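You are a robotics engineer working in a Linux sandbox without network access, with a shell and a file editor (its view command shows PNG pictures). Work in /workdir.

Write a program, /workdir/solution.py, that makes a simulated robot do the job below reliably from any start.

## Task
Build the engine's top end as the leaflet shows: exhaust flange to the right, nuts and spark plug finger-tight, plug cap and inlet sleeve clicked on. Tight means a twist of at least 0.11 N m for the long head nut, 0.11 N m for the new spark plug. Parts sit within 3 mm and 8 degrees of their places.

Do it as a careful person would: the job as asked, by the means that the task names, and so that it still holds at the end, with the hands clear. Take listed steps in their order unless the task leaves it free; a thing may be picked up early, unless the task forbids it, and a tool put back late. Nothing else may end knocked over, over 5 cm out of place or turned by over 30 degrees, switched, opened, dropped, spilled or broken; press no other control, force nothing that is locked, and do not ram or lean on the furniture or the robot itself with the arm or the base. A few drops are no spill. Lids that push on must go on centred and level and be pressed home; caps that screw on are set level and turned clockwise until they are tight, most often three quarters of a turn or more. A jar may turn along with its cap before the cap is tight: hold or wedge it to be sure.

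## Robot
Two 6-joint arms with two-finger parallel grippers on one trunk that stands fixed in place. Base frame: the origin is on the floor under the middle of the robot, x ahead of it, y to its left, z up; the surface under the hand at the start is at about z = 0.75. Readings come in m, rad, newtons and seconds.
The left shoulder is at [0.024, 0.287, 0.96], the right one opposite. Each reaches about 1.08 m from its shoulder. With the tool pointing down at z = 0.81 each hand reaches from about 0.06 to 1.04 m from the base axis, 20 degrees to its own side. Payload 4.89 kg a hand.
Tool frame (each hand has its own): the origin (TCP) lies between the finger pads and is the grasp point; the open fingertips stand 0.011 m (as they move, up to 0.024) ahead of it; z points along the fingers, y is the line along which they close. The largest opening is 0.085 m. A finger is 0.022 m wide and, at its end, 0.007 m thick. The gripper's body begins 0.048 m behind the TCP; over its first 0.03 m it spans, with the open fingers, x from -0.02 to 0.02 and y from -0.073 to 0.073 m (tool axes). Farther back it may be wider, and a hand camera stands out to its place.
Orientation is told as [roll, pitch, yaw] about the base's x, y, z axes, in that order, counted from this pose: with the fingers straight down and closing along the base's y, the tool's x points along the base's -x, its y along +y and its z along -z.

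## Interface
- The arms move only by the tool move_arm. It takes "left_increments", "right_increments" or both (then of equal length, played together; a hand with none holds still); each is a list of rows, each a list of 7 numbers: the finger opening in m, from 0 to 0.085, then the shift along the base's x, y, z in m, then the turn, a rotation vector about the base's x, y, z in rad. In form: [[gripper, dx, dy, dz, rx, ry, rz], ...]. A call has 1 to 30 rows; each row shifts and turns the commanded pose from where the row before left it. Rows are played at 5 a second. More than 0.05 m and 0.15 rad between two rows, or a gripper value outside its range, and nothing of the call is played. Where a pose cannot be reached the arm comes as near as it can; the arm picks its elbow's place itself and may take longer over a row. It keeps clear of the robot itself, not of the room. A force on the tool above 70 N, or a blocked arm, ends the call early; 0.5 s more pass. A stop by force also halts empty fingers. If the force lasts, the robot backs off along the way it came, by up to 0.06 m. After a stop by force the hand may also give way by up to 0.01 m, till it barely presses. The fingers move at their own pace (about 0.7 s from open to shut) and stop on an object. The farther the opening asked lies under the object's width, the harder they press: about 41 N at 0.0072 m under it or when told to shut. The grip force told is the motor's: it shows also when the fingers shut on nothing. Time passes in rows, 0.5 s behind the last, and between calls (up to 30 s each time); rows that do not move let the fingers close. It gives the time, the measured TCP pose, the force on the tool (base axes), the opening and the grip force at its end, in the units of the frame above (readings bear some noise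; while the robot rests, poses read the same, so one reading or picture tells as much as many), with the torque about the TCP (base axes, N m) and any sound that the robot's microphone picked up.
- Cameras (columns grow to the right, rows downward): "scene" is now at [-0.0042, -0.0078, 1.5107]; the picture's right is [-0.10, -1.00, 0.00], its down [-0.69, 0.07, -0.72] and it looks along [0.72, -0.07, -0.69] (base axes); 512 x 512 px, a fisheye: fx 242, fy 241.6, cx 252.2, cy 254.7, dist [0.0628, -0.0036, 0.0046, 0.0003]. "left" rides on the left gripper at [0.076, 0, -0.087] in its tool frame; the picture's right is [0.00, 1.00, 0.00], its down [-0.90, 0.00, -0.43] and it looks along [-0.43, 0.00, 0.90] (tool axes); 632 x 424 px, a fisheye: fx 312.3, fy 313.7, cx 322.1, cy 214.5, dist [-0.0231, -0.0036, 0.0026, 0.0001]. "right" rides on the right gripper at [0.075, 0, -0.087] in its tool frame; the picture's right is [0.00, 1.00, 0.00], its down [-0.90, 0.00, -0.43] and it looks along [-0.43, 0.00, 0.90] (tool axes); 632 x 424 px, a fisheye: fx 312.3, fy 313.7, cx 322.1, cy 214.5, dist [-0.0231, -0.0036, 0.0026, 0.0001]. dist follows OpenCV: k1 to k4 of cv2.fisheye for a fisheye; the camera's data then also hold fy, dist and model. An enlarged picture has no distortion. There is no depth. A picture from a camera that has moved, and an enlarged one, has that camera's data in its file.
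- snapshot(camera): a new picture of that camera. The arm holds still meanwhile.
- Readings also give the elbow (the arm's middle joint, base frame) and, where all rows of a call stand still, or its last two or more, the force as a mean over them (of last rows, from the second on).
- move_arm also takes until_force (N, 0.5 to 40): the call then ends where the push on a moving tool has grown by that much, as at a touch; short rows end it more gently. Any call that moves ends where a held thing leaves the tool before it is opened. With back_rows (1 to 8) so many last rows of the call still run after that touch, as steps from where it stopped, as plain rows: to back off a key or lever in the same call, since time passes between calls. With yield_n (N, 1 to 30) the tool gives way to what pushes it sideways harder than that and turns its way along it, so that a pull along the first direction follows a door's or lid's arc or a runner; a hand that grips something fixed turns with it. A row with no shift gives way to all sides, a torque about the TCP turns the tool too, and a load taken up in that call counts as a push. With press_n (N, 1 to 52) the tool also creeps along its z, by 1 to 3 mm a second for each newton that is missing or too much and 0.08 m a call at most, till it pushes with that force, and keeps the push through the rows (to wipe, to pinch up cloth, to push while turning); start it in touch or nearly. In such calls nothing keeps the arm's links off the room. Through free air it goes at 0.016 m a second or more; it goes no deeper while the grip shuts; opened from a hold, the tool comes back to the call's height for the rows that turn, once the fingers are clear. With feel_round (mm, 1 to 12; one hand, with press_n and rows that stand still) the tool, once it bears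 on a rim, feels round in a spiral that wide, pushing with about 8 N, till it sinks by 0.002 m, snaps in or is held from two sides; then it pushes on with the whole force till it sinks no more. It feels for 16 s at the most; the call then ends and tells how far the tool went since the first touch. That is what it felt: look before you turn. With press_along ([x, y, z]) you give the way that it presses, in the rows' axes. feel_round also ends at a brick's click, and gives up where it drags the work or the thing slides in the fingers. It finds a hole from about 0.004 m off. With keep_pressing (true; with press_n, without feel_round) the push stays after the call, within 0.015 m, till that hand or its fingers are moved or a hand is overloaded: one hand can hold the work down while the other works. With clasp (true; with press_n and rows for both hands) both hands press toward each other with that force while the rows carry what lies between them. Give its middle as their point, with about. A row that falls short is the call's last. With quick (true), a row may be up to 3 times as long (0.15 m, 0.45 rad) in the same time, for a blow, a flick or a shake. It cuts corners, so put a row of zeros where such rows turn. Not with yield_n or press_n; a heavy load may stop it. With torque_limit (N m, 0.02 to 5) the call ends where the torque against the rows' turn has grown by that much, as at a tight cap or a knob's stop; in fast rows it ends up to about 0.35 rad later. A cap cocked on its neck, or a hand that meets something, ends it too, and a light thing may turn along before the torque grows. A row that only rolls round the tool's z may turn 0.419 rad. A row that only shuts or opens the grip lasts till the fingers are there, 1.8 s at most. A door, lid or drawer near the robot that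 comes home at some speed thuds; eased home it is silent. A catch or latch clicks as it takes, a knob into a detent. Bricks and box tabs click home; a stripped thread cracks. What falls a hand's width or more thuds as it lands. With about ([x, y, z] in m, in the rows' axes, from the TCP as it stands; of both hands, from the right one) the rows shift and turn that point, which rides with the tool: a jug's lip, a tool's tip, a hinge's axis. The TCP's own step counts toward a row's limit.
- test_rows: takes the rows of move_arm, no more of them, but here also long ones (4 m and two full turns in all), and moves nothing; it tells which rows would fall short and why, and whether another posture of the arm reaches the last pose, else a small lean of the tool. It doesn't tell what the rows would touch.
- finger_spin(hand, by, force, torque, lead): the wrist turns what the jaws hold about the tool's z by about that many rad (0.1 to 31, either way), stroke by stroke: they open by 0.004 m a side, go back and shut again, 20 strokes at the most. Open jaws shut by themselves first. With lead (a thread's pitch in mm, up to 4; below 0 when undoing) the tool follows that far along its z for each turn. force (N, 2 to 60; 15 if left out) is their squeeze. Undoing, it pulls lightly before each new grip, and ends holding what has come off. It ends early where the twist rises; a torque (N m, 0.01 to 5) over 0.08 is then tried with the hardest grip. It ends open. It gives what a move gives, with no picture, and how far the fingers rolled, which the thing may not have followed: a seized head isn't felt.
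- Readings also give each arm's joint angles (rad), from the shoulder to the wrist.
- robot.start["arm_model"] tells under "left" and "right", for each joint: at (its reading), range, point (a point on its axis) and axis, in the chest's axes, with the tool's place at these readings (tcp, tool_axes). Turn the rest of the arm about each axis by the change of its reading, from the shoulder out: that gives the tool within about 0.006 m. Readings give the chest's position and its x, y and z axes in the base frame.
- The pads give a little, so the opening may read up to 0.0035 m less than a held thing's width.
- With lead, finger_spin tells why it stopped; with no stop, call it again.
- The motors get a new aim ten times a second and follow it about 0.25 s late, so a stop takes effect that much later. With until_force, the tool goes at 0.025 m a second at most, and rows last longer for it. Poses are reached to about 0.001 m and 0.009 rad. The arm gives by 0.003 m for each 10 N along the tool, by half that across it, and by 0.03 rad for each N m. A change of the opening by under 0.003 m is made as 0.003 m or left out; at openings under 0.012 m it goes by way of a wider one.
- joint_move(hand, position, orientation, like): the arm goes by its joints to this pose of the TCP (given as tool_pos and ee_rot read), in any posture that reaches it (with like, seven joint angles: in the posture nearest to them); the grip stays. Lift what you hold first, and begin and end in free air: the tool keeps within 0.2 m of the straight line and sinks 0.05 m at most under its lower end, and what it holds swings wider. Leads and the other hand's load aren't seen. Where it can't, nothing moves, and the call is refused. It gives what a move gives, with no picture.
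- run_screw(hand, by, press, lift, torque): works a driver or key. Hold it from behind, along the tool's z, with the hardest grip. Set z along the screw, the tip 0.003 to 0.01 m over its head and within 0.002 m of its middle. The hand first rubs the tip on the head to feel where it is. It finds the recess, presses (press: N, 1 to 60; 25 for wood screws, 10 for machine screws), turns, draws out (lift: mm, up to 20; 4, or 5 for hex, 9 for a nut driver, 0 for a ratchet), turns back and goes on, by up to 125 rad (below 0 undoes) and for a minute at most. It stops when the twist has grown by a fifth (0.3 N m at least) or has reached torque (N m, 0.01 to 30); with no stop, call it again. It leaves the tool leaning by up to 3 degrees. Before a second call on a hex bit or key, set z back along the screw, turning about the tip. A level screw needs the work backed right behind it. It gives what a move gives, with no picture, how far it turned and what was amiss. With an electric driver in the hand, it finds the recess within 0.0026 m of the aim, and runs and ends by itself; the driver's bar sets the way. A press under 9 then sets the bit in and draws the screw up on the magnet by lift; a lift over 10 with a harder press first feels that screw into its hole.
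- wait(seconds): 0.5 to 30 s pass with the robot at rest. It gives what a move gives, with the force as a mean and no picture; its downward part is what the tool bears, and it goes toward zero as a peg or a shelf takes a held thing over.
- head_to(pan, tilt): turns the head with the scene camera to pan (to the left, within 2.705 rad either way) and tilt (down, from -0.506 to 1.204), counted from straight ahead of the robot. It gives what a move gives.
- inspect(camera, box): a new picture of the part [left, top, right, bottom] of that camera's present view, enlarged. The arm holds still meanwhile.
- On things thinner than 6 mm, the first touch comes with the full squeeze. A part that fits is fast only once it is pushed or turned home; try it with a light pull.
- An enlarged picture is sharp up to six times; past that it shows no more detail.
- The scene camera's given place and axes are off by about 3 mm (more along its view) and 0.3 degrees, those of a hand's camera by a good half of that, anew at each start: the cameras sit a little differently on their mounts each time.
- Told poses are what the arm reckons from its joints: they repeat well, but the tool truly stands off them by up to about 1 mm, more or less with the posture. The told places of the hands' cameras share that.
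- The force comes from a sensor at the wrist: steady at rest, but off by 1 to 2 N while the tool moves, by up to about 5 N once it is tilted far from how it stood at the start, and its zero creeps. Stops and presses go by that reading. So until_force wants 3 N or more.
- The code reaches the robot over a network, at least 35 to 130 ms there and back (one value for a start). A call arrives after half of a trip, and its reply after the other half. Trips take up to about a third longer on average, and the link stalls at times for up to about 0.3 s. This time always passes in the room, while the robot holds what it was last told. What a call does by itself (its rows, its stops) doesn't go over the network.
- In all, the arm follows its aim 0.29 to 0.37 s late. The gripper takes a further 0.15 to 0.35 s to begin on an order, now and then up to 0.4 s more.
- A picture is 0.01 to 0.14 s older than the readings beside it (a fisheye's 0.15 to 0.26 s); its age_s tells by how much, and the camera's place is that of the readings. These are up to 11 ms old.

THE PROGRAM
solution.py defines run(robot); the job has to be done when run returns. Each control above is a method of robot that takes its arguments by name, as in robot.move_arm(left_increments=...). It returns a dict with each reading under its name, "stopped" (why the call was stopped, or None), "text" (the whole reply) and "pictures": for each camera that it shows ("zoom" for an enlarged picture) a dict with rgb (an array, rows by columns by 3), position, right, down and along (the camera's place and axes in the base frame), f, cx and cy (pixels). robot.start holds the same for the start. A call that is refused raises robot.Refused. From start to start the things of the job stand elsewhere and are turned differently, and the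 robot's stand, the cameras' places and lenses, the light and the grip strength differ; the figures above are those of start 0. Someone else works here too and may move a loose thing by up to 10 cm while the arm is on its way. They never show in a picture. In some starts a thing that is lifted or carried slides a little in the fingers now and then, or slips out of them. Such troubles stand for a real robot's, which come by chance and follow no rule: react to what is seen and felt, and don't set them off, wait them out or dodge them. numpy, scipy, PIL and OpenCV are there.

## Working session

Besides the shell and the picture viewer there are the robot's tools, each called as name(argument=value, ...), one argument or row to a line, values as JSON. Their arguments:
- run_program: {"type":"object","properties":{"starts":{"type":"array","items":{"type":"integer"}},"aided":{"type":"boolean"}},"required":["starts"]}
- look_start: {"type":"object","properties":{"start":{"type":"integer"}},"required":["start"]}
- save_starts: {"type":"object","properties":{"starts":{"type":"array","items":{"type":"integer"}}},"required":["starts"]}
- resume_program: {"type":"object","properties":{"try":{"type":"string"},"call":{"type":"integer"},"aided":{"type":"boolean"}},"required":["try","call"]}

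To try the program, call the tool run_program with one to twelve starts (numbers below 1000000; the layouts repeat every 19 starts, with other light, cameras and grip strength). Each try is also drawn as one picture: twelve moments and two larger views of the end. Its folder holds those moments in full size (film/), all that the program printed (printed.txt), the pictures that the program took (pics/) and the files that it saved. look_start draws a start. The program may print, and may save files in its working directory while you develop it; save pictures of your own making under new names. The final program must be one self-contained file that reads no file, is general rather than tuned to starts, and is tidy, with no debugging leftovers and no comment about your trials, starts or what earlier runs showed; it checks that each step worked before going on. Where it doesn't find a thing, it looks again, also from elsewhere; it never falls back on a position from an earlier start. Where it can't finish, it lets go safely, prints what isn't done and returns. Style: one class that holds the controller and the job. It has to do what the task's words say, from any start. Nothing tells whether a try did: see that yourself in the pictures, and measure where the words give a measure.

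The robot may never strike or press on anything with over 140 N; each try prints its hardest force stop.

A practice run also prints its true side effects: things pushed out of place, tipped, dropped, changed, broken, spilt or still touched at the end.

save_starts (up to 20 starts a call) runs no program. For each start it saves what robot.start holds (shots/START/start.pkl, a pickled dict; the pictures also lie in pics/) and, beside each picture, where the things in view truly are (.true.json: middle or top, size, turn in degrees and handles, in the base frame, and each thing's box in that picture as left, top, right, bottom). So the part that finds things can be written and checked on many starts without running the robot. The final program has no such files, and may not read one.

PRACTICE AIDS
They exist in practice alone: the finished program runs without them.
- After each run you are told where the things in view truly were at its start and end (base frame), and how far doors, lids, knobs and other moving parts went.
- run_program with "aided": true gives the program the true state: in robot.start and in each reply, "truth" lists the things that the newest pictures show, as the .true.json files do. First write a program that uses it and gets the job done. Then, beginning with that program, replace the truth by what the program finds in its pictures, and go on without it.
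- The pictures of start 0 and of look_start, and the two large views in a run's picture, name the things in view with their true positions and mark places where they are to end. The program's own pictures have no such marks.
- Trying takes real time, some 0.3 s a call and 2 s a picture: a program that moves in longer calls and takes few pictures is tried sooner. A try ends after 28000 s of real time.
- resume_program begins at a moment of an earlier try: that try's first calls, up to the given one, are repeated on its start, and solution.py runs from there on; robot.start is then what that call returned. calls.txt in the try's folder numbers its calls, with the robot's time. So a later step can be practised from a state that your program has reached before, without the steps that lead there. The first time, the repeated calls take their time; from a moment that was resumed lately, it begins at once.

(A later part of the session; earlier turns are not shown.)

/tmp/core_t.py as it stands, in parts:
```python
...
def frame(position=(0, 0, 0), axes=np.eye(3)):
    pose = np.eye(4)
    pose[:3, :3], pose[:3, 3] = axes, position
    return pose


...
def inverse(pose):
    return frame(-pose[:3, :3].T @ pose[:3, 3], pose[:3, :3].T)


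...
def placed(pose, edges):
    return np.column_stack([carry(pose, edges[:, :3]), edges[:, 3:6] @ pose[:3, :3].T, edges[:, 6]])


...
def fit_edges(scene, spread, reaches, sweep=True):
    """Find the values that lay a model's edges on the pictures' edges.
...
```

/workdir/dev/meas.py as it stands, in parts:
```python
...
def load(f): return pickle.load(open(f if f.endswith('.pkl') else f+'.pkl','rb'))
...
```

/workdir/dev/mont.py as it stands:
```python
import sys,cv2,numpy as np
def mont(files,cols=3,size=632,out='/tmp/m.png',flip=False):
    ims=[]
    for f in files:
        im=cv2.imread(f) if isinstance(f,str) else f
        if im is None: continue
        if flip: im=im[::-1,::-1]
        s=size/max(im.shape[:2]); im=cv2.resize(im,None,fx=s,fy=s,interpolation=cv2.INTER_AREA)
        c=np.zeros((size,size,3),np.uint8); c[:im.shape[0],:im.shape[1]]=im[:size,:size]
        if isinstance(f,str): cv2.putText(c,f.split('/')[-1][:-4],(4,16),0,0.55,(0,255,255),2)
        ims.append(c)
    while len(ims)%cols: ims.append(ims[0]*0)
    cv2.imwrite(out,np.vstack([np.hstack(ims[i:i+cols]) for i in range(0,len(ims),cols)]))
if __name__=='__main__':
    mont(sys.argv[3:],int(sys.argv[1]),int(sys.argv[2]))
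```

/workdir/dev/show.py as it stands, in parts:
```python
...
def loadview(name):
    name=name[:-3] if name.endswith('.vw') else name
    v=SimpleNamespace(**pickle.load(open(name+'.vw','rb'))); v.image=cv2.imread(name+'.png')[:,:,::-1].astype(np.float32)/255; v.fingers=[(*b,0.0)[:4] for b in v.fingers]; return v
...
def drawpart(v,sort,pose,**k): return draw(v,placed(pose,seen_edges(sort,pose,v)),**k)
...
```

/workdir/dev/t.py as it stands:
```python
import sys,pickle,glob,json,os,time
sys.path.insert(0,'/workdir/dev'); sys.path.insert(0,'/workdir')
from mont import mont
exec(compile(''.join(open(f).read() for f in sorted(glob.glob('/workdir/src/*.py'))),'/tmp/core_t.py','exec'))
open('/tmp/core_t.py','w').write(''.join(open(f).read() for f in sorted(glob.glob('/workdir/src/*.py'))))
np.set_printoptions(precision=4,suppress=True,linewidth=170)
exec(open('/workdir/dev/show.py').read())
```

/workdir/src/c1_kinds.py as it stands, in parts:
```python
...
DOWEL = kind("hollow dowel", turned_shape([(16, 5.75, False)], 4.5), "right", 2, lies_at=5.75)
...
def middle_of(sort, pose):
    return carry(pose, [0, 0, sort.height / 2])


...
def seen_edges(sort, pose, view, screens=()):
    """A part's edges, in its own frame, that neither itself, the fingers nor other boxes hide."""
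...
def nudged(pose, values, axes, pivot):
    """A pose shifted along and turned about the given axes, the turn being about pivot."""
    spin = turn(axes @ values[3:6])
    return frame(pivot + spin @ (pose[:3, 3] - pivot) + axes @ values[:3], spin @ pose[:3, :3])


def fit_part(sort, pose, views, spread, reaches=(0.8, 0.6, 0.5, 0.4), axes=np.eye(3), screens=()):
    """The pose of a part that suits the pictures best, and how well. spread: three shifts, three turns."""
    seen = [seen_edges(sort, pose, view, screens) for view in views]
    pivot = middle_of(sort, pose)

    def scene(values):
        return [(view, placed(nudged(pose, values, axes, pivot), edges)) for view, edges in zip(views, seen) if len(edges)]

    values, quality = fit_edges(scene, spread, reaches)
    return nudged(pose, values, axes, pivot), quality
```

View /tmp/m.png

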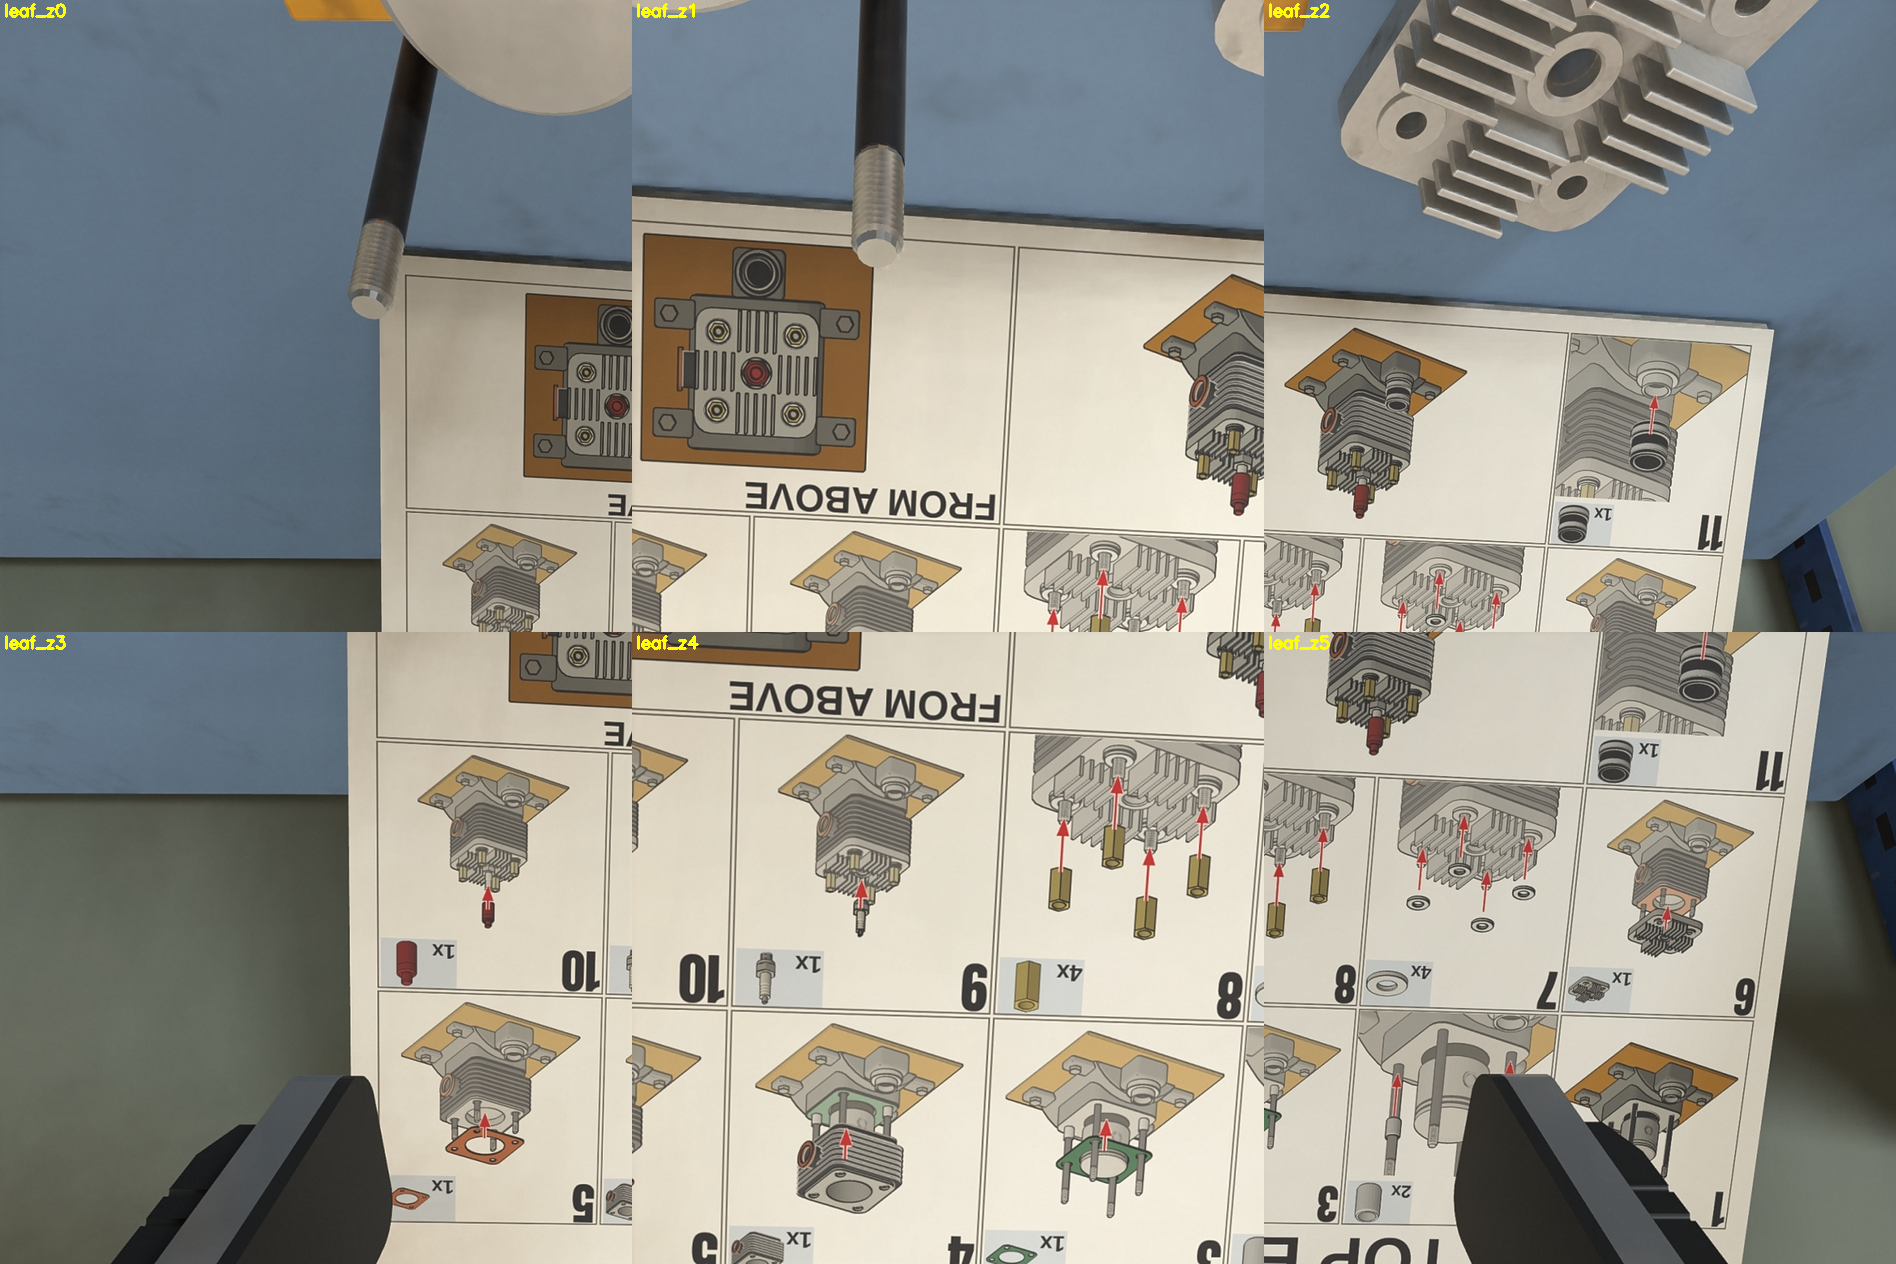

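```bash
cd /workdir && python3 - <<'E'
import re
p='src/c1_kinds.py'; s=open(p).read()
i=s.index('def fit_part(')
s=s[:i]+'''def fit_part(sort, pose, views, spread, axes=np.eye(3), screens=()):
    """The pose of a part that suits the pictures best, and how well. spread: three shifts, three turns."""
    spread = np.array(spread, float)
    for share in (1, 0.6, 0.3):
        seen = [(view, seen_edges(sort, pose, view, screens)) for view in views]
        seen = [(view, edges) for view, edges in seen if len(edges) > 5]
        if not seen:
            return pose, 0.0
        start, pivot = pose, middle_of(sort, pose)

        def scene(values):
            return [(view, placed(nudged(start, values, axes, pivot), edges)) for view, edges in seen]

        values, quality = fit_edges(scene, share * spread, (0.7, 0.5, 0.4), sweep=share > 0.5)
        pose = nudged(start, values, axes, pivot)
    return pose, quality
'''
open(p,'w').write(s)
E
cat > dev/c4.py <<'E'
from t import *
v=loadview('runs/010_start0/004_inhand'); t=v.tool
rng=np.random.default_rng(1); ims=[]
for k in range(8):
    p=t@frame([rng.normal()*.0015,0,.0303+rng.normal()*.001],np.diag([1,-1,-1.]))
    t0=time.time(); p2,q=fit_part(DOWEL,p,[v],[.002,.0003,.002,0,.05,0],axes=t[:3,:3]); g=inverse(t)@p2
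    print((inverse(t)@p)[:3,3]*1000,g[:3,3]*1000,g[0,2].round(3),round(q,2),round(time.time()-t0,2)); ims.append(drawpart(v,DOWEL,p2))
mont(ims[:3],3,632)
E
python3 dev/c4.py; cat runs/011_start0/printed.txt | tail -30; ls runs/010_start0 runs/011_start0
```

```text
[ 0.5184  0.     31.1216] [-0.0276 -0.1672 30.2935] -0.034 0.66 0.08
[ 0.4957  0.     28.9968] [ 0.7923 -0.1519 29.301 ] -0.028 0.63 0.07
[ 1.358   0.     30.7464] [ 0.2843 -0.1696 29.8628] -0.033 0.66 0.07
[-0.8054 -0.     30.8811] [-0.4592 -0.1765 30.6159] -0.021 0.66 0.07
[ 0.5469 -0.     30.5941] [ 0.1381 -0.1701 30.0721] -0.034 0.67 0.07
[ 0.0426  0.     30.8467] [-0.0118 -0.1731 30.0553] -0.009 0.59 0.07
[-1.1047  0.     30.1371] [-0.2549 -0.1717 30.4066] -0.025 0.66 0.07
[-0.7232  0.     30.8988] [-0.4401 -0.1779 30.6372] -0.024 0.67 0.08
runs/010_start0:
001_m.png
002_m2.png
003_inhand.png
003_inhand.vw
003_inhand_fit.png
004_inhand.png
004_inhand.vw
004_inhand_fit.png
005_target.png
005_target.vw
005_target_fit.png
006_dowel_spiral.png
006_dowel_spiral.vw
007_m.png
008_m2.png
009_inhand.png
009_inhand.vw
009_inhand_fit.png
010_inhand.png
010_inhand.vw
010_inhand_fit.png
011_target.png
011_target.vw
011_target_fit.png
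012_dowel_spiral.png
012_dowel_spiral.vw
013_m.png
014_m2.png
015_inhand.png
015_inhand.vw
015_inhand_fit.png
016_inhand.png
016_inhand.vw
016_inhand_fit.png
017_inhand.png
017_inhand.vw
017_inhand_fit.png
018_target.png
018_target.vw
018_target_fit.png
019_inhand.png
019_inhand.vw
019_inhand_fit.png
020_gasket_done.png
020_gasket_done.vw
cal.state
calls.txt
dowels.state
film
film.png
gasket.state
pics
printed.txt
solution.py

runs/011_start0:
101_dowels.png
101_dowels.vw
calls.txt
film
film.png
pics
printed.txt
solution.py
```

View /tmp/m.png

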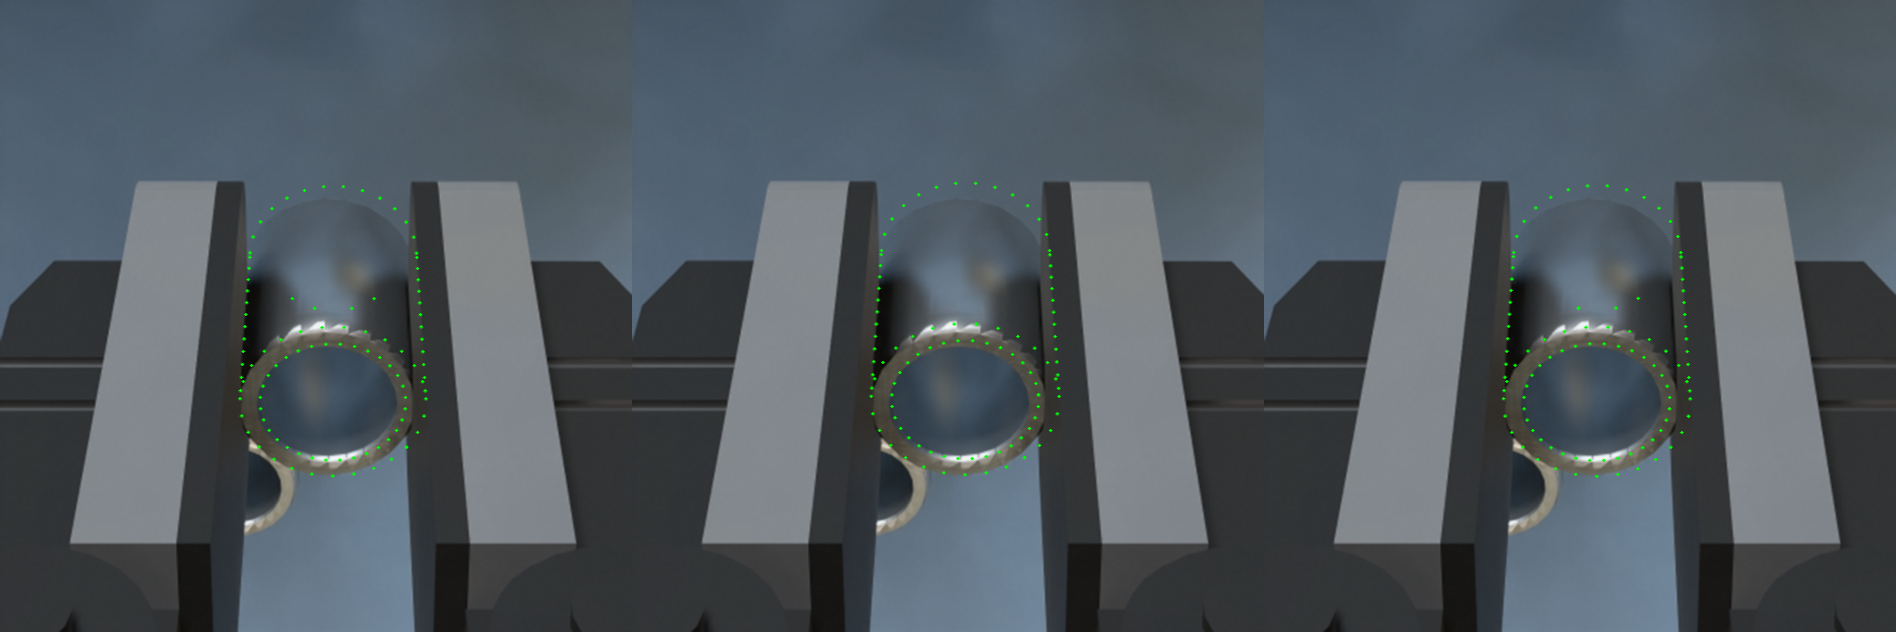

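```bash
cd /workdir && python3 dev/mont.py 2 700 runs/011_start0/101_dowels.png runs/010_start0/020_gasket_done.png; cat runs/010_start0/printed.txt | cut -c1-260 | head -70; python3 - <<'E'
import json
T=json.load(open('/workdir/shots/2/pics/000_scene.true.json'))
print({k:v for k,v in T.items() if k!='things'})
seen=set()
for t in T['things']:
    if t['name'] not in seen: print(t); seen.add(t['name'])
E
```

```text
cal 0.7654095888137817 [ 0.7742 -0.0694  0.7478] [0.4018 1.3915 0.6723]
cal 0.8969771265983582 [ 0.7743 -0.0692  0.7503] [0.1178 1.5532 3.1076]
STATE cal 43.8
hollow dowel q 0.77 [ 0.6628 -0.3103  0.75  ]
hollow dowel q2 0.51 [ 0.663  -0.3104  0.7502]
  62.0 hover: rel [-111.3 -240.9   43. ] miss [0.2 0.2 0.5] F [ 0.4 -0.1  0.3] M [0.03 0.07 0.01] gap 24.4 grip 0.0 
  64.5 down False: rel [-111.  -241.2   30.4] miss [ 0.5 -0.1 -0.1] F [0.8 0.  0.3] M [0.01 0.12 0.03] gap 24.4 grip 0.2 
  66.4 closed: rel [-111.  -241.2   30.4] miss [ 0.5 -0.1 -0.1] F [ 0.4 -0.2  0.3] M [0.04 0.05 0.04] gap 11.6 grip 41.0 
  68.3 lifted: rel [-111.3 -241.2   70.5] miss [ 0.2 -0.1 -0. ] F [ 0.5  0.  -0.2] M [-0.02  0.07  0.  ] gap 11.6 grip 40.7 
  inhand q 0.63 shift [-1.3504 -0.3578  0.928 ] turn [-0.0023  0.0048 -0.0001]
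  inhand q 0.63 shift [-0.2274  0.0861 -0.0626] turn [0.     0.0004 0.    ]
  target q 0.48 [ 0.2171 -0.8996  0.1413] 0.001
  79.0 above: rel [-31.5  32.5 186. ] miss [-0.2 -0.2  0.4] F [ 0.3  0.4 -0.4] M [-0.06  0.04  0.02] gap 11.6 grip 41.0 
  91.0 spiral: rel [-33.4  32.5 105.4] miss [0. 0. 0.] F [0.3 0.1 0. ] M [0.01 0.06 0.01] gap 11.6 grip 40.3 the right tool went since the first touch: [-0.002, -0.0001, -0.0782]
  92.1 dowel down False: rel [-33.4  32.5 105.4] miss [ 0.   0.  -0.2] F [0.2 0.  0.2] M [0.01 0.04 0.01] gap 11.6 grip 40.7 
  94.9 released: rel [-33.4  32.5 105.4] miss [ 0.   0.  -0.2] F [0.1 0.  0.4] M [0.01 0.03 0.01] gap 21.6 grip 0.1 
hollow dowel q 0.62 [ 0.6853 -0.3452  0.75  ]
hollow dowel q2 0.59 [ 0.6851 -0.3451  0.749 ]
 106.3 hover: rel [ -89.5 -275.6   41.9] miss [-0.1  0.2  0.6] F [-0.3 -0.6  0.1] M [ 0.09 -0.04  0.01] gap 24.4 grip 0.1 
 108.8 down False: rel [ -89.2 -275.5   29.4] miss [0.2 0.3 0.1] F [0.2 0.5 0.2] M [-0.06  0.03  0.02] gap 24.4 grip 0.1 
 110.6 closed: rel [ -89.3 -275.5   29.4] miss [0.1 0.3 0.1] F [0.1 0.3 0.1] M [-0.03  0.02  0.02] gap 11.6 grip 40.7 
 112.5 lifted: rel [ -89.7 -275.4   69.4] miss [-0.3  0.4  0.1] F [ 0.2  0.4 -0.2] M [-0.05  0.01  0.01] gap 11.6 grip 40.9 
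  inhand q 0.86 shift [-1.0079 -0.1826  1.6079] turn [ 0.0002 -0.0001 -0.    ]
  inhand q 0.52 shift [ 0.3166 -0.2176  0.0984] turn [-0.      0.0001  0.    ]
  target q 0.75 [-0.084  -0.9539 -0.0802] 0.0006
 123.3 above: rel [ 29.5 -33.3 185.7] miss [-0.8 -0.2 -0. ] F [0.  0.  0.4] M [-0.01  0.    0.01] gap 11.6 grip 40.6 
 136.1 spiral: rel [ 32.7 -33.4 106.1] miss [0. 0. 0.] F [0.  0.5 0. ] M [-0.08  0.    0.03] gap 11.6 grip 40.9 the right tool went since the first touch: [0.0031, -0.0004, -0.0767]
 137.2 dowel down False: rel [ 32.9 -33.6 104.9] miss [ 0.2 -0.2 -0.8] F [-0.3 -0.2  0.2] M [ 0.04 -0.03  0.02] gap 11.6 grip 40.5 
 140.1 released: rel [ 32.9 -33.6 104.9] miss [ 0.2 -0.2 -0.8] F [-0.1 -0.1 -0.3] M [ 0.04 -0.03  0.02] gap 22.4 grip 0.1 
STATE dowels 142.6
green foot gasket q 0.45 [0.805  0.2653 0.7622]
green foot gasket q2 0.54 [0.8051 0.2656 0.76  ]
 170.2 hover: rel [ -8.2 334.7  42.7] miss [-0.1 -0.3  0.8] F [ 0.1 -0.2  0.1] M [0.05 0.01 0.01] gap 28.4 grip 0.0 
 172.7 down False: rel [ -7.9 334.7  30.4] miss [ 0.2 -0.3  0.5] F [-0.3 -0.8  0.6] M [ 0.13 -0.04  0.02] gap 28.4 grip 0.2 
 174.6 closed: rel [ -7.9 334.7  30.4] miss [ 0.2 -0.3  0.5] F [-0.2 -0.7  0.8] M [ 0.11 -0.03  0.01] gap 17.6 grip 40.2 
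 176.6 lifted: rel [ -8.3 334.6  70.4] miss [-0.2 -0.4  0.5] F [ 0.1 -0.6  0. ] M [ 0.09  0.01 -0.01] gap 17.6 grip 40.0 
  inhand q 0.86 shift [0.275  1.4048 0.2176] turn [ 0.0013 -0.002  -0.0026]
  inhand q 0.84 shift [0.2804 1.4007 0.2014] turn [ 0.0012 -0.0022 -0.0028]
  inhand q 0.86 shift [ 0.2646  0.0379 -0.1574] turn [0.0007 0.0011 0.0002]
  target q 0.29 [-0.2071 -0.3406  0.0323] -0.0026
 192.8 gasket down False: rel [-37.1  -0.6 135.7] miss [ 0.5 -0.6  0.2] F [ 0.  -0.6  0.8] M [0.1  0.01 0.01] gap 17.6 grip 40.4 
  inhand q 0.74 shift [-0.2139  0.1475  0.4304] turn [-0.0015  0.0022 -0.0002]
 195.9 released: rel [-37.1  -0.6 135.8] miss [ 0.5 -0.6  0.3] F [-0.1 -0.9  1.1] M [ 0.14 -0.01  0.01] gap 25.6 grip 0.0 
STATE gasket 198.5
{'time_s': 0.0}
{'name': 'green foot gasket', 'centre': [0.805, 0.265, 0.763], 'size': [0.09, 0.09, 0.002], 'yaw': -90.0, 'tilt': 0, 'foot_top_z': [0.762, 0.763], 'box': [175, 247, 196, 262]}
{'name': 'cylinder barrel', 'centre': [0.685, 0.099, 0.785], 'size': [0.118, 0.104, 0.07], 'yaw': -50.0, 'tilt': 0, 'foot_top_z': [0.75, 0.82], 'box': [201, 253, 234, 286]}
{'name': 'copper head gasket', 'centre': [0.682, 0.265, 0.763], 'size': [0.09, 0.09, 0.002], 'yaw': -90.0, 'tilt': 0, 'foot_top_z': [0.762, 0.763], 'box': [169, 267, 192, 283]}
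{'name': 'cylinder head', 'centre': [0.859, 0.142, 0.765], 'size': [0.104, 0.104, 0.03], 'yaw': 7.0, 'tilt': 0, 'foot_top_z': [0.75, 0.78], 'box': [201, 236, 224, 256]}
{'name': 'hollow dowel', 'centre': [0.643, -0.517, 0.758], 'size': [0.012, 0.012, 0.016], 'yaw': 116.0, 'tilt': 0, 'foot_top_z': [0.75, 0.766]}
{'name': 'head washer', 'centre': [0.743, -0.218, 0.763], 'size': [0.019, 0.019, 0.002], 'yaw': -90.0, 'tilt': 0, 'foot_top_z': [0.762, 0.764]}
{'name': 'long head nut', 'centre': [0.677, -0.313, 0.756], 'size': [0.015, 0.013, 0.024], 'yaw': -111.0, 'tilt': 90, 'foot_top_z': [0.75, 0.763]}
{'name': 'new spark plug', 'centre': [0.717, -0.387, 0.76], 'size': [0.024, 0.021, 0.066], 'yaw': -171.0, 'tilt': 90, 'foot_top_z': [0.75, 0.771], 'box': [323, 259, 336, 265]}
{'name': 'red plug cap', 'centre': [0.831, -0.3, 0.76], 'size': [0.02, 0.02, 0.046], 'yaw': -61.0, 'tilt': 90, 'foot_top_z': [0.75, 0.77]}
{'name': 'inlet sleeve', 'centre': [0.776, -0.326, 0.766], 'size': [0.037, 0.037, 0.032], 'yaw': 3.0, 'tilt': 0, 'foot_top_z': [0.75, 0.782], 'box': [309, 249, 318, 258]}
```

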